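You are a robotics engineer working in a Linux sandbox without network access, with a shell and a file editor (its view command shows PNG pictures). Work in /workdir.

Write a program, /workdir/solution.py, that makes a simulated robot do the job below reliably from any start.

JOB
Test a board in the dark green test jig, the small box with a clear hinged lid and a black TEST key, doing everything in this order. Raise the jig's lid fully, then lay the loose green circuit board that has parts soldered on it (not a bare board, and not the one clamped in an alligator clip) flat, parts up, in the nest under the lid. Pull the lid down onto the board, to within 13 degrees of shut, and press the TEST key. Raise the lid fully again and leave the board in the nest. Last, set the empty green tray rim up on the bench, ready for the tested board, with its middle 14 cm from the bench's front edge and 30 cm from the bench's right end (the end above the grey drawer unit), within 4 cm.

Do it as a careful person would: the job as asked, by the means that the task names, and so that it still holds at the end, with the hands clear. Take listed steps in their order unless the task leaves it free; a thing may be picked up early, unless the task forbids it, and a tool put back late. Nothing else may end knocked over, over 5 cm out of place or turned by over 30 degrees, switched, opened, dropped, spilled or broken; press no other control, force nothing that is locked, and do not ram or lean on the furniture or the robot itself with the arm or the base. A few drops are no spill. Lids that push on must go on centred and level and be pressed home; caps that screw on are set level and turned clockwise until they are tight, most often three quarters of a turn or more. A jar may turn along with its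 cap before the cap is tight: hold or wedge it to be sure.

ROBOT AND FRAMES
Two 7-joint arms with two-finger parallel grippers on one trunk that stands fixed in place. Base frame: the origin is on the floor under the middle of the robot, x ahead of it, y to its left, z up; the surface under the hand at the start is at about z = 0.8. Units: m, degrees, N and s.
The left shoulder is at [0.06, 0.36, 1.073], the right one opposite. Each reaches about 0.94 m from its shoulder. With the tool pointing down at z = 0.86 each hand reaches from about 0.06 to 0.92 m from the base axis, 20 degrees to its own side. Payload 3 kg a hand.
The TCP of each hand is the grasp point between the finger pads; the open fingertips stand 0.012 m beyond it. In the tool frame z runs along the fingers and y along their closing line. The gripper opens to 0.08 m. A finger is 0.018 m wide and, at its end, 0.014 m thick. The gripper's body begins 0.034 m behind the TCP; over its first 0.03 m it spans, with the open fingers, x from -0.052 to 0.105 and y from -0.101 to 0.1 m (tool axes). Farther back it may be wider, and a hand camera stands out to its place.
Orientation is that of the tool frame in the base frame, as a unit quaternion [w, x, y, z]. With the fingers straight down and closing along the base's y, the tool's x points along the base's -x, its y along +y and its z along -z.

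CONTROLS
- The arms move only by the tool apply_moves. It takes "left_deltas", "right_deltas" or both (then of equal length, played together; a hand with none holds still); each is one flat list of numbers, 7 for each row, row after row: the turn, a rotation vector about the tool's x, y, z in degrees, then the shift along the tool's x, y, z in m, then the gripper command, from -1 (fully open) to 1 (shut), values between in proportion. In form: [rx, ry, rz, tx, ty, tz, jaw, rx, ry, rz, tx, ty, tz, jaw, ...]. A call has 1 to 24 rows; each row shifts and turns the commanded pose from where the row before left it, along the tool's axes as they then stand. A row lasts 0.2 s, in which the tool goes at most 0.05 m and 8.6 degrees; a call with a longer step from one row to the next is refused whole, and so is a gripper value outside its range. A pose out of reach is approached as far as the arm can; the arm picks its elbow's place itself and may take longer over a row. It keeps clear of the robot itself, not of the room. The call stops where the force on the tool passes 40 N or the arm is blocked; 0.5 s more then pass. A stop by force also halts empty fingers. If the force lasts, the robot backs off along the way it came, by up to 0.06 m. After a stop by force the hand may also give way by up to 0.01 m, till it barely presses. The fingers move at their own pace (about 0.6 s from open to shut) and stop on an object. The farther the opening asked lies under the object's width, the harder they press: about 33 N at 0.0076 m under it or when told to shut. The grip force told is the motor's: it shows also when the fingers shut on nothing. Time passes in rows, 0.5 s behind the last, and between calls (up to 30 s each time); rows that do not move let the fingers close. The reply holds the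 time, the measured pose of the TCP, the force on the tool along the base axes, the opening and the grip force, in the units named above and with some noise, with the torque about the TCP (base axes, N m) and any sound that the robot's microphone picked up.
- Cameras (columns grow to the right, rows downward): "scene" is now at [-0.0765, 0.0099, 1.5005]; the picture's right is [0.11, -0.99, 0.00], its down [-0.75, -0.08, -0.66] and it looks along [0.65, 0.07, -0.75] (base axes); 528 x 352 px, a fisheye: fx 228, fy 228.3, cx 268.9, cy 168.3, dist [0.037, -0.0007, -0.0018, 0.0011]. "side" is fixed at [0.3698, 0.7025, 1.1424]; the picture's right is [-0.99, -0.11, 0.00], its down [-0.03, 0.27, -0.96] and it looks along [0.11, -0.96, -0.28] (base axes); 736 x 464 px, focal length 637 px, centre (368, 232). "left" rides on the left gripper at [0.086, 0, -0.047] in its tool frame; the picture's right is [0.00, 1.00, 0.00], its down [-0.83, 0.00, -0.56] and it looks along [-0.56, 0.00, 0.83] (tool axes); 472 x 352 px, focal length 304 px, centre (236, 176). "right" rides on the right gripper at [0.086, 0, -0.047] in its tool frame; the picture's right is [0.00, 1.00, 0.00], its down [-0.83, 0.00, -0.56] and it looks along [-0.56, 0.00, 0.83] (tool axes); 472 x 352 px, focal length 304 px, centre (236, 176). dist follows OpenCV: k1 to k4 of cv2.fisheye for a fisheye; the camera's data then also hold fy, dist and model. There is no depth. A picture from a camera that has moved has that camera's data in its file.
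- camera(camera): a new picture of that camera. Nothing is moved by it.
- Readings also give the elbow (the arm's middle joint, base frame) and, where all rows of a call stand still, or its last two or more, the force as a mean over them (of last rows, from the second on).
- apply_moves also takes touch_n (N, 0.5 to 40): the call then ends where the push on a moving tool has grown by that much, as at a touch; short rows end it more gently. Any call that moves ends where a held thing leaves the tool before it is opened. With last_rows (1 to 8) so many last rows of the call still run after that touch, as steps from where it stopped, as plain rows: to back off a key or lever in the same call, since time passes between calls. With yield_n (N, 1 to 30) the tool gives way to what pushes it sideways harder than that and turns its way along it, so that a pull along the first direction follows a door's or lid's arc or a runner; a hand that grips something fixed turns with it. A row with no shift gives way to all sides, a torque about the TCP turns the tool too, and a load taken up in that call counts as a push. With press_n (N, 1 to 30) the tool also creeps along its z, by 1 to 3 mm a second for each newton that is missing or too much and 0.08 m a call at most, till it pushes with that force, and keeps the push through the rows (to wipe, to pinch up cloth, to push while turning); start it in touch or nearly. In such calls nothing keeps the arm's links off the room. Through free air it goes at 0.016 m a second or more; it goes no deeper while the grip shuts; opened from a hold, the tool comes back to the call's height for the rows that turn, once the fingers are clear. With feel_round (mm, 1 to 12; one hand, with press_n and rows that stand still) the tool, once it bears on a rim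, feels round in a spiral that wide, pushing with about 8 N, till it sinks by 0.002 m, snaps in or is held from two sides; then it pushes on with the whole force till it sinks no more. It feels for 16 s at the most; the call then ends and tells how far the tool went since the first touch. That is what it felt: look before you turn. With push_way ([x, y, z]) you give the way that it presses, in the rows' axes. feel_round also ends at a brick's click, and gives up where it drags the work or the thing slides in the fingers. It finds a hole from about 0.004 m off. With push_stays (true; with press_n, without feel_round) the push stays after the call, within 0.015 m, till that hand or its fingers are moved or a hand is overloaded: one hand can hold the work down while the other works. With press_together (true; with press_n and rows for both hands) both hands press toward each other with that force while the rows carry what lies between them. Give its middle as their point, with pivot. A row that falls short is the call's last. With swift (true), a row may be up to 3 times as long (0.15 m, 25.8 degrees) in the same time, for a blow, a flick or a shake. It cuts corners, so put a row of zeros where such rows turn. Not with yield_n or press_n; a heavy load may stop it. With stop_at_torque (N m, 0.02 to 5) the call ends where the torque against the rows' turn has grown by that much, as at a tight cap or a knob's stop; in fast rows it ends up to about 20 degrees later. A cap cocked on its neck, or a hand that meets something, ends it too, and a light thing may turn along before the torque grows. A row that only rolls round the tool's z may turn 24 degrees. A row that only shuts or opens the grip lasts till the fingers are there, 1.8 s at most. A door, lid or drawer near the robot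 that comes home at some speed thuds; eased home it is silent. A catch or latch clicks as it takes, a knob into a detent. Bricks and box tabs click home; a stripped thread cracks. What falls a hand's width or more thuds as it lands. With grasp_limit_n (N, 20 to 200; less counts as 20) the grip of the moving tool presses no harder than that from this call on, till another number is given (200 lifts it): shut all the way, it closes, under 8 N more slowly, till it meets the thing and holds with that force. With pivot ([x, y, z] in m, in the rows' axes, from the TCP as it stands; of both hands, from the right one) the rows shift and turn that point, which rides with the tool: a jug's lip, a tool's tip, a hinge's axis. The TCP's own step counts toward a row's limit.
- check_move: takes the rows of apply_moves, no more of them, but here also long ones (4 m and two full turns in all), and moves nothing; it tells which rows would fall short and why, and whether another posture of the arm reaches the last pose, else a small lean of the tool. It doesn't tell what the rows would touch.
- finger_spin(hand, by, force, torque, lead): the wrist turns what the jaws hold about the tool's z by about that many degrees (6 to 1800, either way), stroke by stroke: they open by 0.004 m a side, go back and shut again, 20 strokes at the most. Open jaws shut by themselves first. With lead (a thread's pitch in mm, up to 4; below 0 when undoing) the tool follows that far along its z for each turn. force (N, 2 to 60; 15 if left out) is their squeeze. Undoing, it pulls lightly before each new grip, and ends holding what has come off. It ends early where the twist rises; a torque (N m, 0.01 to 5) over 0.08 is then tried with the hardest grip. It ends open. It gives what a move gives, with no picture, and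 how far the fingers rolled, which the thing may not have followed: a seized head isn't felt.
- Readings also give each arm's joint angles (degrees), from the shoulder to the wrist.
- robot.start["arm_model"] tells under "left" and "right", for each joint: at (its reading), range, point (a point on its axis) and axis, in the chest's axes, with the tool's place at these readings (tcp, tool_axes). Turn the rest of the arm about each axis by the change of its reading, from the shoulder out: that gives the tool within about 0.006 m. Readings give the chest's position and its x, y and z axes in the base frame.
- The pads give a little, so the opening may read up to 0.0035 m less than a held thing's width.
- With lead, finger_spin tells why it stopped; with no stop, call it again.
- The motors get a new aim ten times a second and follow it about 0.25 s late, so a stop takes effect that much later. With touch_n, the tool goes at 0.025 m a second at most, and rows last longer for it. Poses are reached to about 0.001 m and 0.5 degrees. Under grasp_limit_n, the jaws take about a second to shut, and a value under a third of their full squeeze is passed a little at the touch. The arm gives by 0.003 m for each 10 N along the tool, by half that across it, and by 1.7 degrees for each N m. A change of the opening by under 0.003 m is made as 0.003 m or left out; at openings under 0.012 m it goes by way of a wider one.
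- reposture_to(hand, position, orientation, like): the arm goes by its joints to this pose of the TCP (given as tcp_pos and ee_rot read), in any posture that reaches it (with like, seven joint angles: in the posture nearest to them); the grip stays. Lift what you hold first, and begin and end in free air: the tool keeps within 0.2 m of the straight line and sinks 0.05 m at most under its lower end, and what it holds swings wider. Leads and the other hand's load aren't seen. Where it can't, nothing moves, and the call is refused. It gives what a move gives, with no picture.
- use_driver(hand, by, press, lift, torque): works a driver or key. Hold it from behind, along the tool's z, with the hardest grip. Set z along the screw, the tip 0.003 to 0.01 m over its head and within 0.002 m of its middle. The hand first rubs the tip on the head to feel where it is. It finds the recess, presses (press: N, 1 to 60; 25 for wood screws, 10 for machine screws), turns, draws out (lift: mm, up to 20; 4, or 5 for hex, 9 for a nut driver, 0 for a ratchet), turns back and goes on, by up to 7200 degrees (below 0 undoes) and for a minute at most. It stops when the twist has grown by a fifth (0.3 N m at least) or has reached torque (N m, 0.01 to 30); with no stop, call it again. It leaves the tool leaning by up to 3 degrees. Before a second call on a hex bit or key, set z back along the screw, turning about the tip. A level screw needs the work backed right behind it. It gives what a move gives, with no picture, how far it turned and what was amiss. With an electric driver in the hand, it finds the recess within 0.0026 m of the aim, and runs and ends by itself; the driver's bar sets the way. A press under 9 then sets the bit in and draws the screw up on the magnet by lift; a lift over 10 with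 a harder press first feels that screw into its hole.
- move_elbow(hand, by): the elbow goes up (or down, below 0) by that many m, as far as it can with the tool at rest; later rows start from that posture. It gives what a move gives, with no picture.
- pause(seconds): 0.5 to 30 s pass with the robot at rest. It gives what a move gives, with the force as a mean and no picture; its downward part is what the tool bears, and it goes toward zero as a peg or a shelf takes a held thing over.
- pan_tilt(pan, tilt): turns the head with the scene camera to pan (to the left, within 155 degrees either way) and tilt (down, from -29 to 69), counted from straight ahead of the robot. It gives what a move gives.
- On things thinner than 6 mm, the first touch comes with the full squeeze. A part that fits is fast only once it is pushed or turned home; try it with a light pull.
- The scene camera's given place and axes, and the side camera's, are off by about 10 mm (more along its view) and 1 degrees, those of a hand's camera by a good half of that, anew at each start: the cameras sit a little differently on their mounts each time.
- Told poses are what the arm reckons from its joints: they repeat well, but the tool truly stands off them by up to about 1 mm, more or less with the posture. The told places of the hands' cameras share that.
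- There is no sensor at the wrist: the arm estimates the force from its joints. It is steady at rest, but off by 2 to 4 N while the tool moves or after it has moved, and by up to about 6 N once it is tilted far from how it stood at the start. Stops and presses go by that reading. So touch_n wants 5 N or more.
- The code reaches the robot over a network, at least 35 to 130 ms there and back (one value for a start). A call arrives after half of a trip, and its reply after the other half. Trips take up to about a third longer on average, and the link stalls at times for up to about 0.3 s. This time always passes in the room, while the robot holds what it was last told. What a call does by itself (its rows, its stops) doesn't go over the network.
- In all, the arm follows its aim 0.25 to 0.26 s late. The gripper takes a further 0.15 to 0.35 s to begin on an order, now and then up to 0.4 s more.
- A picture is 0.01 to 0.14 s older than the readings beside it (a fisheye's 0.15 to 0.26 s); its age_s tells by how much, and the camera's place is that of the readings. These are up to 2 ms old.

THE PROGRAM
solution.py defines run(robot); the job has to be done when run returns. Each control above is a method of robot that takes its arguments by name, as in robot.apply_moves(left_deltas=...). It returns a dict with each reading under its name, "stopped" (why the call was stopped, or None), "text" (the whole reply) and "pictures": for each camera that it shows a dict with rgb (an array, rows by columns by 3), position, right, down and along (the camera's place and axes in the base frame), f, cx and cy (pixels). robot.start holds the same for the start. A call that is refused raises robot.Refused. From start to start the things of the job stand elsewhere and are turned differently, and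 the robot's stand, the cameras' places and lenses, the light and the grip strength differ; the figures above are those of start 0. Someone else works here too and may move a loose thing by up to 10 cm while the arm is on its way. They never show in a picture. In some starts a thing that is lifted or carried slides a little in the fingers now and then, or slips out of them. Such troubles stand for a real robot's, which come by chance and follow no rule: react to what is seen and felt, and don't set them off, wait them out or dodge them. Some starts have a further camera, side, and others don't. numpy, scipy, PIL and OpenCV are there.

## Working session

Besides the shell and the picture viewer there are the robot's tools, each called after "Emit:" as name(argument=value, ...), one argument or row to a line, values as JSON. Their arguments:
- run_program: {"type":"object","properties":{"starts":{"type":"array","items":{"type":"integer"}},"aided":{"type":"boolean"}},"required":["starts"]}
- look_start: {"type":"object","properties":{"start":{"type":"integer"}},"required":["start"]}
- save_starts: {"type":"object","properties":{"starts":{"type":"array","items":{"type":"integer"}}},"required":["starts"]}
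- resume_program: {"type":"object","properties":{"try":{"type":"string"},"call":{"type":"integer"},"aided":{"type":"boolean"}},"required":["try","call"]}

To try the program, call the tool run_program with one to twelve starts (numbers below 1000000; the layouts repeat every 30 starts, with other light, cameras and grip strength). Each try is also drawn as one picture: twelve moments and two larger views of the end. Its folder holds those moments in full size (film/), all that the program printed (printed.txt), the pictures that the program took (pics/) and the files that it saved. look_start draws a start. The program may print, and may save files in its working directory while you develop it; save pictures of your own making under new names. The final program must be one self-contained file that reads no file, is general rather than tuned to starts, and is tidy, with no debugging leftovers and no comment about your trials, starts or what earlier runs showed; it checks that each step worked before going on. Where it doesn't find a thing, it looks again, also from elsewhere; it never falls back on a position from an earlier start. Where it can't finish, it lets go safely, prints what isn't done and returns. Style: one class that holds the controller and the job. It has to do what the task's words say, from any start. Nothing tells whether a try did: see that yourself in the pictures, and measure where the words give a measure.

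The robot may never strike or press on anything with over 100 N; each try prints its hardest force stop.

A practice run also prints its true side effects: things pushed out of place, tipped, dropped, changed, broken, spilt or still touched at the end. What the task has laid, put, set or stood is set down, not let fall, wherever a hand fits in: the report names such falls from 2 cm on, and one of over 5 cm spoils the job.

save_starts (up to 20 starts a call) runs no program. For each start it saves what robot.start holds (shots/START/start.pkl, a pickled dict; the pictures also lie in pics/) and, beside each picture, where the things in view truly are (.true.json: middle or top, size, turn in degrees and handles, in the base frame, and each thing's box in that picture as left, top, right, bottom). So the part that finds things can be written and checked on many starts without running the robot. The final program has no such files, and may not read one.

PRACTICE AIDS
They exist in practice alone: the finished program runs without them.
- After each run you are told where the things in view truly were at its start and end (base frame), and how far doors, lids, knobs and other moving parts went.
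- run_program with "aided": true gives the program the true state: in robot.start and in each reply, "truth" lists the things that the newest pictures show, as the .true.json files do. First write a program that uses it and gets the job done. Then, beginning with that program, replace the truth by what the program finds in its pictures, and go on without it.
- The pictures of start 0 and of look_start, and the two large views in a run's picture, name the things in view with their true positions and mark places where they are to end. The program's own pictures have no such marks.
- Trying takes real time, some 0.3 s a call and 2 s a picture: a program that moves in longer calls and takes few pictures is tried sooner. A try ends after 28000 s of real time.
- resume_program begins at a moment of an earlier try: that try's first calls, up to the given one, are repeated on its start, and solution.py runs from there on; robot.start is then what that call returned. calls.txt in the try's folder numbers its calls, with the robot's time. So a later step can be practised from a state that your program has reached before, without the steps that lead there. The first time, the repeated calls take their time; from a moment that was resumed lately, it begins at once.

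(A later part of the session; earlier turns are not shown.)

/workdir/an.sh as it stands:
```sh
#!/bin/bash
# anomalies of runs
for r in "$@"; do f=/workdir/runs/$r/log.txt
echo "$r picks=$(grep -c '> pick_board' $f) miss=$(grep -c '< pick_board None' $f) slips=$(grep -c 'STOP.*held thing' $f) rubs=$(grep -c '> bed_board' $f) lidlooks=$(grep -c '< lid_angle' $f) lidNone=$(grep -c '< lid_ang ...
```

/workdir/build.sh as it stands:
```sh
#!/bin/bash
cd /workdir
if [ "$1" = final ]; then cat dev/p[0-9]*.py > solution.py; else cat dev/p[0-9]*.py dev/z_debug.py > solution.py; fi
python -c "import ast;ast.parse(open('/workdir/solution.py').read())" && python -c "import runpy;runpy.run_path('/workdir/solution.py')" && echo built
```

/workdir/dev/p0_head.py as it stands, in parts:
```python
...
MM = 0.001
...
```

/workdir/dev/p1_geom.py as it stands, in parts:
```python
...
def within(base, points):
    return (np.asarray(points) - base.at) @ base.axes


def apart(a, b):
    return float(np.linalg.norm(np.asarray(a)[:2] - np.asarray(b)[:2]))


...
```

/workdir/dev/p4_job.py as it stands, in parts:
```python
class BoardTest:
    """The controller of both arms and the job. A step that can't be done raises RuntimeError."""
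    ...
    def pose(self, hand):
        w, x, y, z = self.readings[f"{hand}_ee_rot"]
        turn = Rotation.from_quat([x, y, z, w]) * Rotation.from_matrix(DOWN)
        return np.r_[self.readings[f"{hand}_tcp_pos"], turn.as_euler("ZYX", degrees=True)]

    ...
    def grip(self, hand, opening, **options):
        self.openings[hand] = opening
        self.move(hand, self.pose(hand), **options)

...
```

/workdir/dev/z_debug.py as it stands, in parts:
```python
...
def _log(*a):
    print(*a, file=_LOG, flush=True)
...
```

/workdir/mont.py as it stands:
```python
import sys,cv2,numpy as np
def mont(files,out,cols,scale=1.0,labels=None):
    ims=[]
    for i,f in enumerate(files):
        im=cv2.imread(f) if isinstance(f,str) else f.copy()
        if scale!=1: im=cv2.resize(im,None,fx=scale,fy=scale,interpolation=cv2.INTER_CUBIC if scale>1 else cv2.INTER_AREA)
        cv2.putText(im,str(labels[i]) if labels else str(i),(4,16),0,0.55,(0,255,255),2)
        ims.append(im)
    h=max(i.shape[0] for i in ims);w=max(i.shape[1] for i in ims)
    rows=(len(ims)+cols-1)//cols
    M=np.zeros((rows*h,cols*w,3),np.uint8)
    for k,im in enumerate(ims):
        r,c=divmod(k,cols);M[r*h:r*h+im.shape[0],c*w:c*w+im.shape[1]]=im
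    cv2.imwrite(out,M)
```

```bash
cd /workdir && python - <<'E'
import glob,re
for f in sorted(glob.glob('runs/02[0-4]*/log.txt')+glob.glob('runs/019*/log.txt')):
    L=open(f).read().split('\n'); out=[]
    for i,l in enumerate(L):
        m=re.search(r'\[ *-?\d+ -2[123] +-?\d+\] o(2[2-4]\.\d)/(\d+)',l)
        if m and 'apply r' in l and i and "touch_n': 8" in ' '.join(L[max(0,i-3):i]) and 'o2' not in L[i-1].split('F[')[0][-10:]:
            n=L[i+1]; m2=re.search(r'o(\d+\.\d)/(\d+)',n)
            out.append(f"{m.group(1)}/{m.group(2)}>{m2.group(1)}/{m2.group(2)}"+('!SLIP' if 'held thing' in n else ''))
    print(f.split('/')[1],' '.join(out))
E
```

```text
019_start10 23.8/8>23.8/8 23.8/5>24.0/4 24.0/6>24.0/5
019_start12 23.9/8>23.9/8 23.9/5>23.9/5 23.9/5>23.9/5
019_start13 23.8/8>24.1/5 23.8/7>24.1/6 23.8/8>24.1/6
019_start15 23.8/17>23.8/9 23.8/6>23.8/5 23.8/9>23.8/9
019_start16 23.9/8>23.9/9 23.9/8>23.9/8 23.9/6>23.9/6
019_start17 24.0/3>24.0/2 24.0/3>24.0/3 24.0/2>24.3/3
020_start18 23.9/5>24.1/5 23.9/4>24.1/5 24.1/5>24.1/4
020_start19 23.9/11>23.9/5 23.9/4>23.9/4 23.9/5>24.2/6
020_start21 24.1/3>24.1/2 24.1/4>23.8/3 24.1/4>24.1/4
020_start22 24.0/5>24.0/5 24.0/4>24.0/4 24.0/5>24.0/5
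020_start23 24.0/2>24.0/2 24.0/1>40.0/0 24.0/2>24.0/2 24.0/3>24.0/3
020_start24 23.8/5>23.8/4 23.8/9>24.2/5 24.2/5>24.2/4
022_start25 23.8/12>23.8/6 23.8/11>24.1/6 23.8/5>23.8/6
022_start26 23.9/8>23.9/7 23.8/15>23.9/4 23.9/15>23.9/8 23.9/4>23.9/5
022_start27 23.9/9>23.9/9 23.9/9>23.9/9 23.9/17>23.9/9
022_start28 23.9/9>23.9/9 23.9/5>24.1/5 24.1/6>24.1/6
022_start29 23.9/4>23.9/4 23.9/4>23.9/5 23.9/3>23.9/3
022_start41 23.9/6>23.9/5 23.9/11>24.1/6 24.1/4>24.1/5
022_start44 23.9/4>23.9/3 23.9/4>23.9/4 23.9/5>23.9/5
022_start50 23.8/7>23.8/7 23.8/7>24.1/7 24.1/4>24.1/4
023_start105 23.9/2>23.9/2 23.9/4>23.9/3 23.9/2>23.9/5
023_start33 23.8/6>23.8/6 23.8/9>23.8/6 23.8/9>24.1/6
023_start36 23.9/9>23.9/9 23.9/5>23.9/5 23.9/5>23.9/5
023_start39 23.8/6>24.1/7 24.1/4>23.8/5 23.8/7>24.1/7
023_start45 23.8/9>23.8/8 23.8/9>23.8/9 23.8/5>23.8/5
023_start53 24.1/3>24.1/4 24.1/3>24.1/4 24.1/4>24.1/4
023_start69 23.9/8>23.9/8 23.9/7>23.9/7 23.9/8>23.9/8
023_start75 24.0/9>24.0/4 23.8/8>24.0/4 24.0/4>24.0/4
023_start83 24.0/4>24.0/4 23.8/4>24.0/4 23.8/5>24.2/6
023_start99 24.1/4>24.1/3 24.1/4>24.1/3 24.1/3>24.1/4
024_start210 23.8/6>24.1/4 23.8/6>24.1/4 23.8/6>24.1/4
024_start211 23.8/12>23.8/7 23.8/11>23.8/8 23.8/11>23.8/10
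024_start212 24.1/2>24.1/2 23.8/2>22.9/0!SLIP 23.8/3>24.1/3 23.8/4>23.8/4
024_start213 23.9/8>23.9/8 23.9/8>23.9/8 23.9/8>23.9/8
024_start214 23.8/8>23.8/9 23.8/9>23.8/8 23.8/8>23.8/10
024_start215 23.8/13>23.8/7 24.0/4>24.0/4 23.8/6>23.8/6
024_start216 23.9/3>23.9/3 23.9/4>23.9/4 23.9/5>23.9/5
024_start217 23.9/4>24.2/4 23.9/3>22.5/0!SLIP 23.9/4>23.9/4
024_start218 23.9/10>23.9/6 23.9/11>23.9/7 23.9/10>23.9/7
024_start219 23.8/7>23.8/7 24.1/5>24.1/5
```

```bash
cd /workdir && python - <<'E'
from dev.ed import sub
sub(4,('''                self.grip("right", 22.7 * MM)
                if self.readings["right_finger_force"] > 1.5:
''','''                if self.pinch_tab():
'''),
('''    def swing_lid(self, goal):
        """Takes the lid lightly by its tab, which turns between the pads, to an end of its arc."""
''','''    def pinch_tab(self):
        """Holds the lid's tab so lightly that it can turn between the pads; tells whether it is held."""
        for opening in (22.7 * MM, 21.9 * MM, 21.1 * MM):
            self.grip("right", opening)
            if self.readings["right_finger_force"] > 4:
                return True
            self.grip("right", 0.03)
        return False

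    def swing_lid(self, goal):
        """Takes the lid by its tab to an end of its arc; gives the view that shows it there."""
'''))
E
cat >> dev/z_debug.py <<'E'

DROP = 1
_carry = BoardTest.carry
_DROPPED = []
def carry(self, hand, goal, load):
    if not DROP or _DROPPED or hand != "right" or apart(goal, self.jig.at) > 0.03:
        return _carry(self, hand, goal, load)
    rng = np.random.default_rng(int(self.readings["clock"] * 1000))
    x0 = rng.uniform(-0.095, -0.02)
    _DROPPED.append(x0)
    def move(hand, *way, **k):
        del self.move
        n = next(i for i, p in enumerate(way) if within(self.jig, p[:3])[0] + 0.004 > x0 and abs(within(self.jig, p[:3])[1]) < 0.06)
        self.move(hand, *way[:n + 1], **k)
        _log("  display DROP", np.round(within(self.jig, self.pose(hand)[:3]) * 1000))
        self.grip(hand, 0.02); self.grip(hand, 0.0)
        return "dropped"
    self.move = move
    return _carry(self, hand, goal, load)
BoardTest.carry = carry
E
./build.sh
```

```text
built
```

Emit:
run_program(
  starts=[2,7,17,23,5,11,13,27],
  aided=true,
)

```text
start 2: the program ran to its end; ended at 281 s after 160 calls; force stops 0; side effects: none; picture: runs/025_start2/film.png
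truly, at the start (base frame, m): test jig lid middle [0.645, -0.06, 0.851], turned to -0.0 degrees (shut 0.0, open 100.0); finished circuit board middle [0.64, 0.25, 0.805], turned -90.0 degrees; test jig nest top [0.646, -0.06, 0.841], turned -90.0 degrees; test key middle [0.58, -0.095, 0.822], slid to -0.0 (shut 0.0, open 0.002); green pass tray middle [0.47, 0.017, 0.807], turned 178.0 degrees; workbench middle [0.75, 0.45, 0.4], turned -90.0 degrees; reflow hot plate middle [0.66, 0.13, 0.836], turned -90.0 degrees; hot plate switch middle [0.592, 0.092, 0.83], turned to -12.0 degrees (shut -12.0, open 12.0); alligator clip lever middle [0.676, 0.338, 0.863], turned to -0.1 degrees (shut 0.0, open 22.0); alligator clip middle [0.684, 0.338, 0.86], turned to 0.0 degrees (shut 0.0, open 90.0); antistatic brush middle [0.568, 0.135, 0.808], turned -90.0 degrees; helping hands bar middle [0.706, 0.398, 0.867], turned to 0.0 degrees (shut 0.0, open 35.0); cleaner lid middle [0.894, 0.1, 0.899], turned to -0.0 degrees (shut 0.0, open 105.0); cleaner start key middle [0.825, 0.055, 0.822], slid to -0.0 (shut 0.0, open 0.002); cleaner tank middle [0.89, 0.1, 0.87], turned -90.0 degrees; solder paste syringe middle [0.65, 0.372, 0.815], turned -90.0 degrees
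truly, at the end (base frame, m): test jig lid middle [0.69, -0.056, 0.887], turned to 99.9 degrees (shut 0.0, open 100.0); finished circuit board middle [0.648, -0.057, 0.843], turned -89.0 degrees; test jig nest top [0.648, -0.057, 0.841], turned -89.0 degrees; test key middle [0.582, -0.094, 0.822], slid to -0.0 (shut 0.0, open 0.002); green pass tray middle [0.437, -0.099, 0.807], turned 178.0 degrees; workbench middle [0.75, 0.45, 0.4], turned -90.0 degrees; soldering iron middle [0.627, 0.508, 0.939], turned 4.0 degrees; prototype circuit board middle [0.633, 0.454, 0.851], turned -88.0 degrees; alligator clip lever middle [0.657, 0.451, 0.858], turned to -0.2 degrees (shut -3.0, open 22.0); iron rest middle [0.657, 0.552, 0.899], turned -90.0 degrees; alligator clip middle [0.671, 0.451, 0.855], turned to -0.0 degrees (shut 0.0, open 90.0); board test jig plug middle [0.635, -0.338, 0.838], turned 180.0 degrees; tweezers arm middle [0.619, 0.384, 0.807], turned to -0.0 degrees (shut 0.0, open 2.0); tweezers middle [0.617, 0.385, 0.804], turned -90.0 degrees; syringe plunger middle [0.651, 0.428, 0.817], slid to 0.0 (shut 0.0, open 0.027); alligator clip lever middle [0.676, 0.338, 0.863], turned to -0.1 degrees (shut 0.0, open 22.0)
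truly, parts that move: test jig lid turns from 0 (shut) to 100 (open) degrees: -0 at the start, -0 to 100 on the way, 99.9 at the end; test key slides from 0 (shut) to 2 (open) mm: -0 at the start, -0 to 1.5 on the way, -0 at the end; hot plate switch turns from -12 (shut) to 12 (open) degrees: -12 at the start, -12 to -12 on the way, -12 at the end; alligator clip lever turns from 0 (shut) to 22 (open) degrees: -0.1 at the start, -0.1 to -0.1 on the way, -0.1 at the end; alligator clip turns from 0 (shut) to 90 (open) degrees: 0 at the start, 0 to 0 on the way, -0 at the end; helping hands bar turns from 0 (shut) to 35 (open) degrees: 0 at the start, 0 to 0 on the way, 0 at the end; cleaner lid turns from 0 (shut) to 105 (open) degrees: -0 at the start, -0 to -0 on the way, -0 at the end; cleaner start key slides from 0 (shut) to 2 (open) mm: -0 at the start, -0 to -0 on the way, -0 at the end
The board is tested and lies in the open jig; the tray stands ready.

start 7: the program ran to its end; ended at 253 s after 149 calls; force stops 0; side effects: none; picture: runs/025_start7/film.png
truly, at the start (base frame, m): test jig lid middle [0.595, -0.11, 0.851], turned to -0.0 degrees (shut 0.0, open 100.0); finished circuit board middle [0.59, 0.2, 0.805], turned -90.0 degrees; test jig nest top [0.596, -0.11, 0.841], turned -90.0 degrees; test key middle [0.53, -0.145, 0.822], slid to -0.0 (shut 0.0, open 0.002); green pass tray middle [0.408, -0.048, 0.807], turned 92.0 degrees; workbench middle [0.7, 0.4, 0.4], turned -90.0 degrees; board test jig plug middle [0.585, -0.388, 0.838], turned -180.0 degrees; hot plate switch middle [0.542, 0.042, 0.83], turned to -12.0 degrees (shut -12.0, open 12.0); reflow hot plate middle [0.61, 0.08, 0.836], turned -90.0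 degrees; reflow hot plate plug middle [0.695, -0.388, 0.838], turned 180.0 degrees; board test jig cord middle [0.585, -0.264, 0.818]; antistatic brush middle [0.518, 0.085, 0.808], turned -90.0 degrees; alligator clip lever middle [0.626, 0.288, 0.863], turned to -0.1 degrees (shut 0.0, open 22.0); alligator clip middle [0.634, 0.288, 0.86], turned to 0.0 degrees (shut 0.0, open 90.0); helping hands bar middle [0.656, 0.348, 0.867], turned to 0.0 degrees (shut 0.0, open 35.0); board test jig middle [0.585, -0.11, 0.827], turned -90.0 degrees
truly, at the end (base frame, m): test jig lid middle [0.639, -0.109, 0.887], turned to 100.0 degrees (shut 0.0, open 100.0); finished circuit board middle [0.501, -0.127, 0.801], turned -87.0 degrees; test jig nest top [0.597, -0.109, 0.841], turned -89.0 degrees; green pass tray middle [0.408, -0.048, 0.807], turned 92.0 degrees; workbench middle [0.7, 0.4, 0.4], turned -90.0 degrees; soldering iron middle [0.577, 0.459, 0.939], turned 4.0 degrees; prototype circuit board middle [0.583, 0.404, 0.851], turned -88.0 degrees; iron rest middle [0.607, 0.502, 0.899], turned -90.0 degrees; board test jig plug middle [0.585, -0.388, 0.838], turned 180.0 degrees; alligator clip lever middle [0.607, 0.401, 0.858], turned to -0.2 degrees (shut -3.0, open 22.0); bare circuit board middle [0.532, 0.397, 0.803], turned 90.0 degrees; alligator clip middle [0.621, 0.401, 0.855], turned to -0.0 degrees (shut 0.0, open 90.0); resistor middle [0.564, 0.419, 0.804], turned -90.0 degrees; syringe plunger middle [0.601, 0.378, 0.817], slid to 0.0 (shut 0.0, open 0.027); tweezers arm middle [0.569, 0.334, 0.807], turned to -0.0 degrees (shut 0.0, open 2.0); helping hands bar middle [0.656, 0.348, 0.867], turned to 0.0 degrees (shut 0.0, open 35.0)
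truly, parts that move: test jig lid turns from 0 (shut) to 100 (open) degrees: -0 at the start, -0 to 100 on the way, 100 at the end; test key slides from 0 (shut) to 2 (open) mm: -0 at the start, -0 to -0 on the way, -0 at the end; hot plate switch turns from -12 (shut) to 12 (open) degrees: -12 at the start, -12 to -12 on the way, -12 at the end; alligator clip lever turns from 0 (shut) to 22 (open) degrees: -0.1 at the start, -0.1 to -0.1 on the way, -0.1 at the end; alligator clip turns from 0 (shut) to 90 (open) degrees: 0 at the start, 0 to 0 on the way, -0 at the end; helping hands bar turns from 0 (shut) to 35 (open) degrees: 0 at the start, 0 to 0 on the way, 0 at the end; syringe plunger slides from 0 (shut) to 27 (open) mm: 0 at the start, 0 to 0 on the way, 0 at the end; tweezers arm turns from 0 (shut) to 2 (open) degrees: -0 at the start, -0 to -0 on the way, -0 at the end
Stopped: the board isn't to be seen. Not done: lay the board in the nest; pull the lid down; press the TEST key; raise the lid again, the board left in the nest; set the tray ready.

start 17: the program ran to its end; ended at 273 s after 161 calls; force stops 0; side effects: none; picture: runs/025_start17/film.png
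truly, at the start (base frame, m): test jig lid middle [0.645, -0.11, 0.851], turned to -0.0 degrees (shut 0.0, open 100.0); finished circuit board middle [0.64, 0.2, 0.805], turned -90.0 degrees; test jig nest top [0.646, -0.11, 0.841], turned -90.0 degrees; test key middle [0.58, -0.145, 0.822], slid to -0.0 (shut 0.0, open 0.002); green pass tray middle [0.439, -0.031, 0.807], turned 63.0 degrees; workbench middle [0.75, 0.4, 0.4], turned -90.0 degrees; reflow hot plate middle [0.66, 0.08, 0.836], turned -90.0 degrees; hot plate switch middle [0.592, 0.042, 0.83], turned to -12.0 degrees (shut -12.0, open 12.0); antistatic brush middle [0.568, 0.085, 0.808], turned -90.0 degrees; alligator clip lever middle [0.676, 0.288, 0.863], turned to -0.1 degrees (shut 0.0, open 22.0); alligator clip middle [0.684, 0.288, 0.86], turned to 0.0 degrees (shut 0.0, open 90.0); helping hands bar middle [0.706, 0.348, 0.867], turned to 0.0 degrees (shut 0.0, open 35.0); cleaner lid middle [0.894, 0.05, 0.899], turned to -0.0 degrees (shut 0.0, open 105.0); board test jig middle [0.635, -0.11, 0.827], turned -90.0 degrees; cleaner start key middle [0.825, 0.005, 0.822], slid to -0.0 (shut 0.0, open 0.002); tweezers middle [0.617, 0.335, 0.804], turned -90.0 degrees
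truly, at the end (base frame, m): test jig lid middle [0.692, -0.111, 0.887], turned to 99.8 degrees (shut 0.0, open 100.0); finished circuit board middle [0.649, -0.111, 0.843], turned -90.0 degrees; test jig nest top [0.65, -0.111, 0.841], turned -90.0 degrees; test key middle [0.583, -0.145, 0.822], slid to -0.0 (shut 0.0, open 0.002); green pass tray middle [0.44, -0.15, 0.807], turned 63.0 degrees; workbench middle [0.75, 0.4, 0.4], turned -90.0 degrees; soldering iron middle [0.627, 0.458, 0.939], turned 4.0 degrees; iron rest middle [0.657, 0.502, 0.899], turned -90.0 degrees; board test jig plug middle [0.635, -0.388, 0.838], turned 180.0 degrees; tweezers arm middle [0.619, 0.334, 0.807], turned to -0.0 degrees (shut 0.0, open 2.0); tweezers middle [0.617, 0.335, 0.804], turned -90.0 degrees; helping hands bar middle [0.706, 0.348, 0.867], turned to 0.0 degrees (shut 0.0, open 35.0); solder paste syringe middle [0.65, 0.322, 0.815], turned -90.0 degrees; alligator clip lever middle [0.676, 0.288, 0.863], turned to -0.1 degrees (shut 0.0, open 22.0); alligator clip middle [0.684, 0.288, 0.86], turned to 0.0 degrees (shut 0.0, open 90.0); board test jig cord middle [0.636, -0.265, 0.817]
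truly, parts that move: test jig lid turns from 0 (shut) to 100 (open) degrees: -0 at the start, -0 to 100 on the way, 99.8 at the end; test key slides from 0 (shut) to 2 (open) mm: -0 at the start, -0 to 1.5 on the way, -0 at the end; hot plate switch turns from -12 (shut) to 12 (open) degrees: -12 at the start, -12 to -12 on the way, -12 at the end; alligator clip lever turns from 0 (shut) to 22 (open) degrees: -0.1 at the start, -0.1 to -0.1 on the way, -0.1 at the end; alligator clip turns from 0 (shut) to 90 (open) degrees: 0 at the start, 0 to 0 on the way, 0 at the end; helping hands bar turns from 0 (shut) to 35 (open) degrees: 0 at the start, 0 to 0 on the way, 0 at the end; cleaner lid turns from 0 (shut) to 105 (open) degrees: -0 at the start, -0 to -0 on the way, -0 at the end; cleaner start key slides from 0 (shut) to 2 (open) mm: -0 at the start, -0 to -0 on the way, -0 at the end
The board is tested and lies in the open jig; the tray stands ready.

start 23: the program ran to its end; ended at 218 s after 129 calls; force stops 0; side effects: none; picture: runs/025_start23/film.png
truly, at the start (base frame, m): test jig lid middle [0.645, -0.16, 0.851], turned to -0.0 degrees (shut 0.0, open 100.0); finished circuit board middle [0.64, 0.15, 0.805], turned -90.0 degrees; test jig nest top [0.646, -0.16, 0.841], turned -90.0 degrees; test key middle [0.58, -0.195, 0.822], slid to -0.0 (shut 0.0, open 0.002); green pass tray middle [0.435, -0.111, 0.807], turned -123.0 degrees; workbench middle [0.75, 0.35, 0.4], turned -90.0 degrees; board test jig plug middle [0.635, -0.438, 0.838], turned -180.0 degrees; board test jig cord middle [0.635, -0.314, 0.818]; hot plate switch middle [0.592, -0.008, 0.83], turned to -12.0 degrees (shut -12.0, open 12.0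); antistatic brush middle [0.568, 0.035, 0.808], turned -90.0 degrees; reflow hot plate plug middle [0.745, -0.438, 0.838], turned 180.0 degrees; reflow hot plate middle [0.66, 0.03, 0.836], turned -90.0 degrees; alligator clip lever middle [0.676, 0.238, 0.863], turned to -0.1 degrees (shut 0.0, open 22.0); board test jig middle [0.635, -0.16, 0.827], turned -90.0 degrees; alligator clip middle [0.684, 0.238, 0.86], turned to 0.0 degrees (shut 0.0, open 90.0); tweezers middle [0.617, 0.285, 0.804], turned -90.0 degrees
truly, at the end (base frame, m): test jig lid middle [0.69, -0.161, 0.887], turned to 99.7 degrees (shut 0.0, open 100.0); finished circuit board middle [0.544, -0.185, 0.801], turned -101.0 degrees; test jig nest top [0.647, -0.161, 0.841], turned -90.0 degrees; test key middle [0.581, -0.196, 0.822], slid to -0.0 (shut 0.0, open 0.002); green pass tray middle [0.435, -0.111, 0.807], turned -123.0 degrees; workbench middle [0.75, 0.35, 0.4], turned -90.0 degrees; soldering iron middle [0.627, 0.409, 0.939], turned 4.0 degrees; iron rest middle [0.657, 0.452, 0.899], turned -90.0 degrees; board test jig plug middle [0.635, -0.438, 0.838], turned -180.0 degrees; prototype circuit board middle [0.633, 0.354, 0.851], turned -88.0 degrees; bare circuit board middle [0.581, 0.347, 0.803], turned 90.0 degrees; alligator clip lever middle [0.657, 0.351, 0.858], turned to -0.2 degrees (shut -3.0, open 22.0); alligator clip middle [0.671, 0.351, 0.855], turned to -0.0 degrees (shut 0.0, open 90.0); iron cord middle [0.636, 0.686, 0.851]; board test jig cord middle [0.636, -0.315, 0.817]; syringe plunger middle [0.651, 0.328, 0.817], slid to 0.0 (shut 0.0, open 0.027)
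truly, parts that move: test jig lid turns from 0 (shut) to 100 (open) degrees: -0 at the start, -0 to 100 on the way, 99.7 at the end; test key slides from 0 (shut) to 2 (open) mm: -0 at the start, -0 to -0 on the way, -0 at the end; hot plate switch turns from -12 (shut) to 12 (open) degrees: -12 at the start, -12 to -12 on the way, -12 at the end; alligator clip lever turns from 0 (shut) to 22 (open) degrees: -0.1 at the start, -0.1 to -0.1 on the way, -0.1 at the end; alligator clip turns from 0 (shut) to 90 (open) degrees: 0 at the start, 0 to 0 on the way, -0 at the end; alligator clip lever turns from -3 (shut) to 22 (open) degrees: -0.2 at the start, -0.2 to -0.2 on the way, -0.2 at the end; cleaner start key slides from 0 (shut) to 2 (open) mm: -0 at the start, -0 to -0 on the way, -0 at the end; cleaner lid turns from 0 (shut) to 105 (open) degrees: -0 at the start, -0 to -0 on the way, -0 at the end
Stopped: the board isn't to be seen. Not done: lay the board in the nest; pull the lid down; press the TEST key; raise the lid again, the board left in the nest; set the tray ready.

start 5: the program ran to its end; ended at 261 s after 163 calls; force stops 0; side effects: none; picture: runs/025_start5/film.png
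truly, at the start (base frame, m): test jig lid middle [0.645, -0.11, 0.851], turned to -0.0 degrees (shut 0.0, open 100.0); finished circuit board middle [0.64, 0.2, 0.805], turned -90.0 degrees; test jig nest top [0.646, -0.11, 0.841], turned -90.0 degrees; test key middle [0.58, -0.145, 0.822], slid to -0.0 (shut 0.0, open 0.002); green pass tray middle [0.467, -0.053, 0.807], turned 45.0 degrees; workbench middle [0.75, 0.4, 0.4], turned -90.0 degrees; board test jig plug middle [0.635, -0.388, 0.838], turned -180.0 degrees; alligator clip lever middle [0.676, 0.288, 0.863], turned to -0.1 degrees (shut 0.0, open 22.0); alligator clip middle [0.684, 0.288, 0.86], turned to 0.0 degrees (shut 0.0, open 90.0); reflow hot plate plug middle [0.745, -0.388, 0.838], turned 180.0 degrees; soldering iron middle [0.627, 0.459, 0.939], turned 4.0 degrees; helping hands bar middle [0.706, 0.348, 0.867], turned to 0.0 degrees (shut 0.0, open 35.0); board test jig cord middle [0.635, -0.264, 0.818]; reflow hot plate middle [0.66, 0.08, 0.836], turned -90.0 degrees; hot plate switch middle [0.592, 0.042, 0.83], turned to -12.0 degrees (shut -12.0, open 12.0); alligator clip lever middle [0.657, 0.401, 0.858], turned to -0.2 degrees (shut -3.0, open 22.0)
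truly, at the end (base frame, m): test jig lid middle [0.698, -0.107, 0.887], turned to 99.9 degrees (shut 0.0, open 100.0); finished circuit board middle [0.655, -0.107, 0.843], turned -88.0 degrees; test jig nest top [0.656, -0.108, 0.841], turned -89.0 degrees; test key middle [0.59, -0.145, 0.822], slid to -0.0 (shut 0.0, open 0.002); green pass tray middle [0.443, -0.146, 0.807], turned 45.0 degrees; workbench middle [0.75, 0.4, 0.4], turned -90.0 degrees; soldering iron middle [0.627, 0.459, 0.939], turned 4.0 degrees; prototype circuit board middle [0.633, 0.404, 0.851], turned -88.0 degrees; iron rest middle [0.657, 0.502, 0.899], turned -90.0 degrees; bare circuit board middle [0.582, 0.397, 0.803], turned 90.0 degrees; board test jig plug middle [0.635, -0.388, 0.838], turned 180.0 degrees; alligator clip lever middle [0.657, 0.401, 0.858], turned to -0.2 degrees (shut -3.0, open 22.0); alligator clip middle [0.671, 0.401, 0.855], turned to -0.0 degrees (shut 0.0, open 90.0); syringe plunger middle [0.651, 0.378, 0.817], slid to 0.0 (shut 0.0, open 0.027); tweezers arm middle [0.619, 0.334, 0.807], turned to -0.0 degrees (shut 0.0, open 2.0); tweezers middle [0.617, 0.335, 0.804], turned -90.0 degrees
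truly, parts that move: test jig lid turns from 0 (shut) to 100 (open) degrees: -0 at the start, -0 to 100 on the way, 99.9 at the end; test key slides from 0 (shut) to 2 (open) mm: -0 at the start, -0 to 1.5 on the way, -0 at the end; alligator clip lever turns from 0 (shut) to 22 (open) degrees: -0.1 at the start, -0.1 to -0.1 on the way, -0.1 at the end; alligator clip turns from 0 (shut) to 90 (open) degrees: 0 at the start, 0 to 0 on the way, -0 at the end; helping hands bar turns from 0 (shut) to 35 (open) degrees: 0 at the start, 0 to 0 on the way, 0 at the end; hot plate switch turns from -12 (shut) to 12 (open) degrees: -12 at the start, -12 to -12 on the way, -12 at the end; alligator clip lever turns from -3 (shut) to 22 (open) degrees: -0.2 at the start, -0.2 to -0.2 on the way, -0.2 at the end; alligator clip lever turns from -3 (shut) to 22 (open) degrees: -0.2 at the start, -0.2 to -0.2 on the way, -0.2 at the end
The board is tested and lies in the open jig; the tray stands ready.

start 11: the program ran to its end; ended at 276 s after 160 calls; force stops 0; side effects: none; picture: runs/025_start11/film.png
truly, at the start (base frame, m): test jig lid middle [0.595, -0.11, 0.851], turned to -0.0 degrees (shut 0.0, open 100.0); finished circuit board middle [0.59, 0.2, 0.805], turned -90.0 degrees; test jig nest top [0.596, -0.11, 0.841], turned -90.0 degrees; test key middle [0.53, -0.145, 0.822], slid to -0.0 (shut 0.0, open 0.002); green pass tray middle [0.417, -0.015, 0.807], turned 154.0 degrees; workbench middle [0.7, 0.4, 0.4], turned -90.0 degrees; reflow hot plate middle [0.61, 0.08, 0.836], turned -90.0 degrees; hot plate switch middle [0.542, 0.042, 0.83], turned to -12.0 degrees (shut -12.0, open 12.0); alligator clip lever middle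 [0.626, 0.288, 0.863], turned to -0.1 degrees (shut 0.0, open 22.0); alligator clip middle [0.634, 0.288, 0.86], turned to 0.0 degrees (shut 0.0, open 90.0); antistatic brush middle [0.518, 0.085, 0.808], turned -90.0 degrees; board test jig plug middle [0.585, -0.388, 0.838], turned -180.0 degrees; cleaner lid middle [0.844, 0.05, 0.899], turned to -0.0 degrees (shut 0.0, open 105.0); helping hands bar middle [0.656, 0.348, 0.867], turned to 0.0 degrees (shut 0.0, open 35.0); cleaner tank middle [0.84, 0.05, 0.87], turned -90.0 degrees; cleaner start key middle [0.775, 0.005, 0.822], slid to -0.0 (shut 0.0, open 0.002)
truly, at the end (base frame, m): test jig lid middle [0.64, -0.108, 0.887], turned to 98.1 degrees (shut 0.0, open 100.0); finished circuit board middle [0.599, -0.108, 0.843], turned -89.0 degrees; test jig nest top [0.598, -0.109, 0.841], turned -89.0 degrees; green pass tray middle [0.388, -0.146, 0.807], turned 153.0 degrees; workbench middle [0.7, 0.4, 0.4], turned -90.0 degrees; soldering iron middle [0.577, 0.459, 0.939], turned 4.0 degrees; prototype circuit board middle [0.583, 0.404, 0.851], turned -88.0 degrees; iron rest middle [0.607, 0.502, 0.899], turned -90.0 degrees; board test jig plug middle [0.585, -0.388, 0.838], turned 180.0 degrees; bare circuit board middle [0.531, 0.397, 0.803], turned 90.0 degrees; tweezers arm middle [0.569, 0.334, 0.807], turned to -0.0 degrees (shut 0.0, open 2.0); helping hands bar middle [0.656, 0.348, 0.867], turned to 0.0 degrees (shut 0.0, open 35.0); solder paste syringe middle [0.6, 0.322, 0.815], turned -90.0 degrees; alligator clip lever middle [0.626, 0.288, 0.863], turned to -0.1 degrees (shut 0.0, open 22.0); alligator clip middle [0.634, 0.288, 0.86], turned to 0.0 degrees (shut 0.0, open 90.0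); reflow hot plate plug middle [0.695, -0.388, 0.838], turned 180.0 degrees
truly, parts that move: test jig lid turns from 0 (shut) to 100 (open) degrees: -0 at the start, -0 to 100 on the way, 98.1 at the end; test key slides from 0 (shut) to 2 (open) mm: -0 at the start, -0 to 1.5 on the way, -0 at the end; hot plate switch turns from -12 (shut) to 12 (open) degrees: -12 at the start, -12 to -12 on the way, -12 at the end; alligator clip lever turns from 0 (shut) to 22 (open) degrees: -0.1 at the start, -0.1 to -0.1 on the way, -0.1 at the end; alligator clip turns from 0 (shut) to 90 (open) degrees: 0 at the start, 0 to 0 on the way, 0 at the end; cleaner lid turns from 0 (shut) to 105 (open) degrees: -0 at the start, -0 to -0 on the way, -0 at the end; helping hands bar turns from 0 (shut) to 35 (open) degrees: 0 at the start, 0 to 0 on the way, 0 at the end; cleaner start key slides from 0 (shut) to 2 (open) mm: -0 at the start, -0 to -0 on the way, -0 at the end
The board is tested and lies in the open jig; the tray stands ready.

start 13: the program ran to its end; ended at 269 s after 161 calls; force stops 0; side effects: none; picture: runs/025_start13/film.png
truly, at the start (base frame, m): test jig lid middle [0.645, -0.11, 0.851], turned to -0.0 degrees (shut 0.0, open 100.0); finished circuit board middle [0.64, 0.2, 0.805], turned -90.0 degrees; test jig nest top [0.646, -0.11, 0.841], turned -90.0 degrees; test key middle [0.58, -0.145, 0.822], slid to -0.0 (shut 0.0, open 0.002); green pass tray middle [0.455, -0.055, 0.807], turned -98.0 degrees; workbench middle [0.75, 0.4, 0.4], turned -90.0 degrees; reflow hot plate middle [0.66, 0.08, 0.836], turned -90.0 degrees; alligator clip lever middle [0.676, 0.288, 0.863], turned to -0.1 degrees (shut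 0.0, open 22.0); alligator clip middle [0.684, 0.288, 0.86], turned to 0.0 degrees (shut 0.0, open 90.0); hot plate switch middle [0.592, 0.042, 0.83], turned to -12.0 degrees (shut -12.0, open 12.0); antistatic brush middle [0.568, 0.085, 0.808], turned -90.0 degrees; helping hands bar middle [0.706, 0.348, 0.867], turned to 0.0 degrees (shut 0.0, open 35.0); cleaner lid middle [0.894, 0.05, 0.899], turned to -0.0 degrees (shut 0.0, open 105.0); solder paste syringe middle [0.65, 0.322, 0.815], turned -90.0 degrees; tweezers middle [0.617, 0.335, 0.804], turned -90.0 degrees; tweezers arm middle [0.619, 0.334, 0.807], turned to -0.0 degrees (shut 0.0, open 2.0)
truly, at the end (base frame, m): test jig lid middle [0.69, -0.108, 0.887], turned to 99.5 degrees (shut 0.0, open 100.0); finished circuit board middle [0.648, -0.109, 0.843], turned -89.0 degrees; test jig nest top [0.647, -0.109, 0.841], turned -89.0 degrees; green pass tray middle [0.436, -0.149, 0.807], turned -98.0 degrees; workbench middle [0.75, 0.4, 0.4], turned -90.0 degrees; soldering iron middle [0.627, 0.458, 0.939], turned 4.0 degrees; prototype circuit board middle [0.633, 0.404, 0.851], turned -88.0 degrees; iron rest middle [0.657, 0.502, 0.899], turned -90.0 degrees; board test jig plug middle [0.635, -0.388, 0.838], turned 180.0 degrees; bare circuit board middle [0.582, 0.397, 0.803], turned 90.0 degrees; tweezers middle [0.617, 0.335, 0.804], turned -90.0 degrees; solder paste syringe middle [0.65, 0.322, 0.815], turned -90.0 degrees; helping hands bar middle [0.706, 0.348, 0.867], turned to 0.0 degrees (shut 0.0, open 35.0); alligator clip lever middle [0.676, 0.288, 0.863], turned to -0.1 degrees (shut 0.0, open 22.0); alligator clip middle [0.684, 0.288, 0.86], turned to 0.0 degrees (shut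 0.0, open 90.0); board test jig cord middle [0.636, -0.264, 0.818]
truly, parts that move: test jig lid turns from 0 (shut) to 100 (open) degrees: -0 at the start, -0 to 100 on the way, 99.5 at the end; test key slides from 0 (shut) to 2 (open) mm: -0 at the start, -0 to 1.5 on the way, -0 at the end; alligator clip lever turns from 0 (shut) to 22 (open) degrees: -0.1 at the start, -0.1 to -0.1 on the way, -0.1 at the end; alligator clip turns from 0 (shut) to 90 (open) degrees: 0 at the start, 0 to 0 on the way, 0 at the end; hot plate switch turns from -12 (shut) to 12 (open) degrees: -12 at the start, -12 to -12 on the way, -12 at the end; helping hands bar turns from 0 (shut) to 35 (open) degrees: 0 at the start, 0 to 0 on the way, 0 at the end; cleaner lid turns from 0 (shut) to 105 (open) degrees: -0 at the start, -0 to -0 on the way, -0 at the end; tweezers arm turns from 0 (shut) to 2 (open) degrees: -0 at the start, -0 to -0 on the way, -0 at the end
The board is tested and lies in the open jig; the tray stands ready.

start 27: the program ran to its end; ended at 271 s after 160 calls; force stops 0; side effects: none; picture: runs/025_start27/film.png
truly, at the start (base frame, m): test jig lid middle [0.645, -0.11, 0.851], turned to -0.0 degrees (shut 0.0, open 100.0); finished circuit board middle [0.64, 0.2, 0.805], turned -90.0 degrees; test jig nest top [0.646, -0.11, 0.841], turned -90.0 degrees; test key middle [0.58, -0.145, 0.822], slid to -0.0 (shut 0.0, open 0.002); green pass tray middle [0.45, -0.054, 0.807], turned -179.0 degrees; workbench middle [0.75, 0.4, 0.4], turned -90.0 degrees; alligator clip lever middle [0.676, 0.288, 0.863], turned to -0.1 degrees (shut 0.0, open 22.0); board test jig plug middle [0.635, -0.388, 0.838], turned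 -180.0 degrees; alligator clip middle [0.684, 0.288, 0.86], turned to 0.0 degrees (shut 0.0, open 90.0); soldering iron middle [0.627, 0.459, 0.939], turned 4.0 degrees; board test jig cord middle [0.635, -0.264, 0.818]; helping hands bar middle [0.706, 0.348, 0.867], turned to 0.0 degrees (shut 0.0, open 35.0); reflow hot plate middle [0.66, 0.08, 0.836], turned -90.0 degrees; reflow hot plate plug middle [0.745, -0.388, 0.838], turned 180.0 degrees; hot plate switch middle [0.592, 0.042, 0.83], turned to -12.0 degrees (shut -12.0, open 12.0); alligator clip lever middle [0.657, 0.401, 0.858], turned to -0.2 degrees (shut -3.0, open 22.0)
truly, at the end (base frame, m): test jig lid middle [0.69, -0.108, 0.887], turned to 99.9 degrees (shut 0.0, open 100.0); finished circuit board middle [0.649, -0.109, 0.843], turned -89.0 degrees; test jig nest top [0.648, -0.109, 0.841], turned -89.0 degrees; green pass tray middle [0.437, -0.147, 0.807], turned -179.0 degrees; workbench middle [0.75, 0.4, 0.4], turned -90.0 degrees; soldering iron middle [0.627, 0.459, 0.939], turned 4.0 degrees; prototype circuit board middle [0.633, 0.404, 0.851], turned -88.0 degrees; iron rest middle [0.657, 0.502, 0.899], turned -90.0 degrees; bare circuit board middle [0.581, 0.397, 0.803], turned 90.0 degrees; board test jig plug middle [0.635, -0.388, 0.838], turned 180.0 degrees; helping hands bar middle [0.706, 0.348, 0.867], turned to 0.0 degrees (shut 0.0, open 35.0); solder paste syringe middle [0.65, 0.322, 0.815], turned -90.0 degrees; alligator clip lever middle [0.676, 0.288, 0.863], turned to -0.1 degrees (shut 0.0, open 22.0); alligator clip middle [0.684, 0.288, 0.86], turned to 0.0 degrees (shut 0.0, open 90.0); board test jig cord middle [0.637, -0.264, 0.818]; iron cord middle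 [0.636, 0.736, 0.851]
truly, parts that move: test jig lid turns from 0 (shut) to 100 (open) degrees: -0 at the start, -0 to 100 on the way, 99.9 at the end; test key slides from 0 (shut) to 2 (open) mm: -0 at the start, -0 to 1.5 on the way, -0 at the end; alligator clip lever turns from 0 (shut) to 22 (open) degrees: -0.1 at the start, -0.1 to -0.1 on the way, -0.1 at the end; alligator clip turns from 0 (shut) to 90 (open) degrees: 0 at the start, 0 to 0 on the way, 0 at the end; helping hands bar turns from 0 (shut) to 35 (open) degrees: 0 at the start, 0 to 0 on the way, 0 at the end; hot plate switch turns from -12 (shut) to 12 (open) degrees: -12 at the start, -12 to -12 on the way, -12 at the end; alligator clip lever turns from -3 (shut) to 22 (open) degrees: -0.2 at the start, -0.2 to -0.2 on the way, -0.2 at the end; alligator clip lever turns from -3 (shut) to 22 (open) degrees: -0.2 at the start, -0.2 to -0.2 on the way, -0.2 at the end
The board is tested and lies in the open jig; the tray stands ready.
```

```bash
cd /workdir && for s in 2 7 17 23 5 11 13 27; do r=025_start$s; n=$(grep -n "DROP" runs/$r/log.txt | cut -d: -f1); echo "$s: $(sed -n ${n}p runs/$r/log.txt | tr -s ' ') $(tail -n +$n runs/$r/log.txt | grep -m1 -o 'i=[0-9]* B=[^N]*N=[^t]*')"; done; ./an.sh 025_start{2,7,17,23,5,11,13,27} | cut -c1-110; cat dev/util.py
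```

```text
2:  display DROP [-37. 14. 24.] i=18 B=[0.614, -0.059, 0.842] y-90.0 t0 N=[0.646, -0.059, 0.841] y-90.0 
7:  display DROP [-75. 15. 21.] i=23 B=[0.501, -0.127, 0.801] y-87.0 t175 N=[0.597, -0.109, 0.841] y-89.0 
17:  display DROP [-49. 12. 23.] i=18 B=[0.601, -0.113, 0.842] y-91.0 t0 N=[0.647, -0.111, 0.841] y-91.0 
23:  display DROP [-73. 14. 23.] i=18 B=[0.544, -0.185, 0.801] y-101.0 t175 N=[0.647, -0.161, 0.841] y-90.0 
5:  display DROP [-26. 14. 27.] i=19 B=[0.625, -0.109, 0.844] y-90.0 t10 N=[0.648, -0.109, 0.841] y-90.0 
11:  display DROP [-60. 14. 22.] i=18 B=[0.54, -0.109, 0.842] y-90.0 t0 N=[0.597, -0.11, 0.841] y-90.0 
13:  display DROP [-38. 13. 24.] i=18 B=[0.613, -0.11, 0.842] y-90.0 t0 N=[0.646, -0.109, 0.841] y-90.0 
27:  display DROP [-61. 14. 22.] i=18 B=[0.591, -0.11, 0.842] y-87.0 t0 N=[0.646, -0.11, 0.841] y-90.0 
025_start2 picks=3 miss=0 slips=0 rubs=1 lidlooks=7 lidNone=0 keys=1 trays=2 finds=1 hard=0 oor=0 0.639,0.249 
025_start7 picks=3 miss=1 slips=0 rubs=0 lidlooks=2 lidNone=0 keys=0 trays=0 finds=2 hard=0 oor=0 0.590,0.199 
025_start17 picks=3 miss=0 slips=0 rubs=1 lidlooks=7 lidNone=0 keys=1 trays=2 finds=1 hard=0 oor=0 0.640,0.200
025_start23 picks=2 miss=0 slips=0 rubs=0 lidlooks=2 lidNone=0 keys=0 trays=0 finds=2 hard=0 oor=0 0.640,0.149
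025_start5 picks=3 miss=0 slips=0 rubs=0 lidlooks=8 lidNone=0 keys=1 trays=2 finds=1 hard=0 oor=0 0.640,0.199 
025_start11 picks=3 miss=0 slips=0 rubs=1 lidlooks=7 lidNone=0 keys=1 trays=2 finds=1 hard=0 oor=0 0.589,0.199
025_start13 picks=3 miss=0 slips=0 rubs=1 lidlooks=7 lidNone=0 keys=1 trays=2 finds=1 hard=0 oor=0 0.640,0.199
025_start27 picks=3 miss=0 slips=0 rubs=1 lidlooks=7 lidNone=0 keys=1 trays=2 finds=1 hard=0 oor=0 0.640,0.199
import pickle,glob,sys,os,numpy as np,cv2
sys.path.insert(0,'/workdir')
from mont import mont
np.set_printoptions(precision=4,suppress=True,linewidth=200)
def lib(*parts):
    g={}
    src=''.join(open(f).read() for f in sorted(glob.glob('/workdir/dev/p[0-9]*.py')) if not parts or int(os.path.basename(f)[1]) in parts)
    exec(compile(src,'lib','exec'),g); return g
from types import SimpleNamespace as NS
def shot(d):
    p=d['pic']; A=np.c_[p['right'],p['down'],p['along']]; U,_,V=np.linalg.svd(A)
    return NS(rgb=np.ascontiguousarray(p['rgb']),eye=d['pose'][0]+d['pose'][1]@np.array([.086,0,-.047]),axes=U@V,f=p['f'],centre=np.array([p['cx']-.5,p['cy']-.5]),tcp=d['pose'][0],tool=d['pose'][1],opening=d['opening'],tag=d['tag'],hand=d['hand'],truth=d['truth'])
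def data(run): return [shot(d) for d in pickle.load(open(f'/workdir/runs/{run}/data.pkl','rb'))]
def load(run):
    d=pickle.load(open(glob.glob(f'/workdir/runs/{run}*/data.pkl')[0],'rb')); return d
def views(run,g):
    d=load(run); last={}
    for s in d['shots']: last[s.hand]=s.mount
    return [g['mounted'](s,last[s.hand]) for s in d['shots']]
def sheet(ims,cols,scale=1,path='/workdir/v/a.png'):
    ims=[cv2.resize(np.ascontiguousarray(i if i.ndim==3 else np.dstack([i]*3)),None,fx=scale,fy=scale,interpolation=cv2.INTER_CUBIC if scale>1 else cv2.INTER_AREA) for i in ims]
    h=max(i.shape[0] for i in ims); w=max(i.shape[1] for i in ims); rows=(len(ims)+cols-1)//cols
    out=np.zeros((h*rows,w*cols,3),np.uint8)
    for k,i in enumerate(ims): out[k//cols*h:k//cols*h+i.shape[0],k%cols*w:k%cols*w+i.shape[1]]=i
    cv2.imwrite(path,out[...,::-1])
```

```bash
cd /workdir && python - <<'E'
import glob,re
n=0
for f in sorted(glob.glob('runs/0[12]*/log.txt')):
    L=open(f).read().split('\n'); n+=1
    last=''
    for i,l in enumerate(L):
        if re.search(r'> (carry|swing_lid|shed|touch_down|pick_board)',l): last=l.split()[1]
        if 'held thing' in l and last!='swing_lid':
            m=re.search(r'apply (\w) (\S+) (\S+) (\S+)',l)
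            t=next((re.search(r'B=\[.*?\] y\S+ t\S+ N=\[\S+ \S+',k) for k in L[i:] if re.search(r'B=\[.*?\] y\S+ t\S+ N=',k)),None)
            tray='> set_tray' in '\n'.join(L[:i])
            print(f.split('/')[1],last,'TRAY' if tray else '',m.groups() if m else l[:80],re.search(r'row \d+',l).group(0),'' if tray else t and t.group(0))
print(n)
E
```

```text
010_start0   STOP stopped in row 6 (left hand): the held thing left the tool; the commanded p row 6 None
010_start0   STOP stopped in row 7 (right hand): the held thing left the tool; the commanded  row 7 None
010_start3   STOP stopped in row 6 (right hand): the held thing left the tool; the commanded  row 6 None
010_start8   STOP stopped in row 3 (left hand): the held thing left the tool; the commanded p row 3 None
013_start0 carry  ('r', '0.6055', '-0.1458', '0.8639') row 17 B=[0.595, -0.159, 0.842] y-90.0 t0 N=[0.646, -0.16,
013_start0 carry      < carry stopped in row 17 (right hand): the held thing left the tool row 17 B=[0.595, -0.159, 0.842] y-90.0 t0 N=[0.646, -0.16,
013_start3 carry  ('r', '0.5313', '0.2069', '0.8322') row 9 B=[0.535, 0.209, 0.802] y-88.0 t0 N=[0.647, -0.059,
013_start3 carry      < carry stopped in row 9 (right hand): the held thing left the tool; row 9 B=[0.535, 0.209, 0.802] y-88.0 t0 N=[0.647, -0.059,
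013_start3 carry TRAY ('r', '0.4560', '-0.0254', '0.8970') row 7 
013_start3 carry TRAY   < carry stopped in row 7 (right hand): the held thing left the tool; row 7 
013_start6 carry  ('l', '0.6322', '0.2411', '0.8300') row 2 B=[0.642, 0.25, 0.805] y-88.0 t0 N=[0.646, -0.06,
013_start6 carry      < carry stopped in row 2 (left hand): the held thing left the tool;  row 2 B=[0.642, 0.25, 0.805] y-88.0 t0 N=[0.646, -0.06,
019_start10 carry  ('r', '0.4799', '-0.0795', '0.8344') row 5 B=[0.484, -0.077, 0.802] y-91.0 t0 N=[0.596, -0.111,
019_start10 carry      < carry stopped in row 5 (right hand): the held thing left the tool; row 5 B=[0.484, -0.077, 0.802] y-91.0 t0 N=[0.596, -0.111,
019_start10 carry TRAY ('r', '0.3948', '-0.0995', '0.8332') row 5 
019_start10 carry TRAY   < carry stopped in row 5 (right hand): the held thing left the tool; row 5 
019_start10 carry TRAY ('r', '0.3859', '-0.1386', '0.8328') row 8 
019_start10 carry TRAY   < carry stopped in row 8 (right hand): the held thing left the tool; row 8 
019_start15 carry  ('r', '0.4653', '0.1311', '0.8315') row 12 B=[0.471, 0.134, 0.802] y-91.0 t0 N=[0.597, -0.109,
019_start15 carry      < carry stopped in row 12 (right hand): the held thing left the tool row 12 B=[0.471, 0.134, 0.802] y-91.0 t0 N=[0.597, -0.109,
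020_start23 carry  ('l', '0.6051', '0.1413', '0.8299') row 5 B=[0.638, 0.151, 0.805] y-91.0 t0 N=[0.646, -0.16,
020_start23 carry      < carry stopped in row 5 (left hand): the held thing left the tool;  row 5 B=[0.638, 0.151, 0.805] y-91.0 t0 N=[0.646, -0.16,
020_start23 carry  ('l', '0.5947', '0.1422', '0.8292') row 5 B=[0.624, 0.149, 0.805] y-93.0 t0 N=[0.646, -0.16,
020_start23 carry      < carry stopped in row 5 (left hand): the held thing left the tool;  row 5 B=[0.624, 0.149, 0.805] y-93.0 t0 N=[0.646, -0.16,
022_start50 carry  ('r', '0.5288', '0.1193', '0.8318') row 11 B=[0.534, 0.121, 0.802] y-91.0 t0 N=[0.646, -0.11,
022_start50 carry      < carry stopped in row 11 (right hand): the held thing left the tool row 11 B=[0.534, 0.121, 0.802] y-91.0 t0 N=[0.646, -0.11,
022_start50 carry  ('r', '0.5305', '-0.0395', '0.8325') row 19 B=[0.535, -0.036, 0.802] y-90.0 t0 N=[0.646, -0.11,
022_start50 carry      < carry stopped in row 19 (right hand): the held thing left the tool row 19 B=[0.535, -0.036, 0.802] y-90.0 t0 N=[0.646, -0.11,
023_start36 carry  ('r', '0.5167', '0.1260', '0.8332') row 15 B=[0.52, 0.125, 0.802] y-80.0 t0 N=[0.647, -0.059,
023_start36 carry      < carry stopped in row 15 (right hand): the held thing left the tool row 15 B=[0.52, 0.125, 0.802] y-80.0 t0 N=[0.647, -0.059,
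023_start45 carry  ('l', '0.5559', '0.1816', '0.8307') row 5 B=[0.587, 0.198, 0.805] y-88.0 t0 N=[0.596, -0.111,
023_start45 carry      < carry stopped in row 5 (left hand): the held thing left the tool;  row 5 B=[0.587, 0.198, 0.805] y-88.0 t0 N=[0.596, -0.111,
73
```

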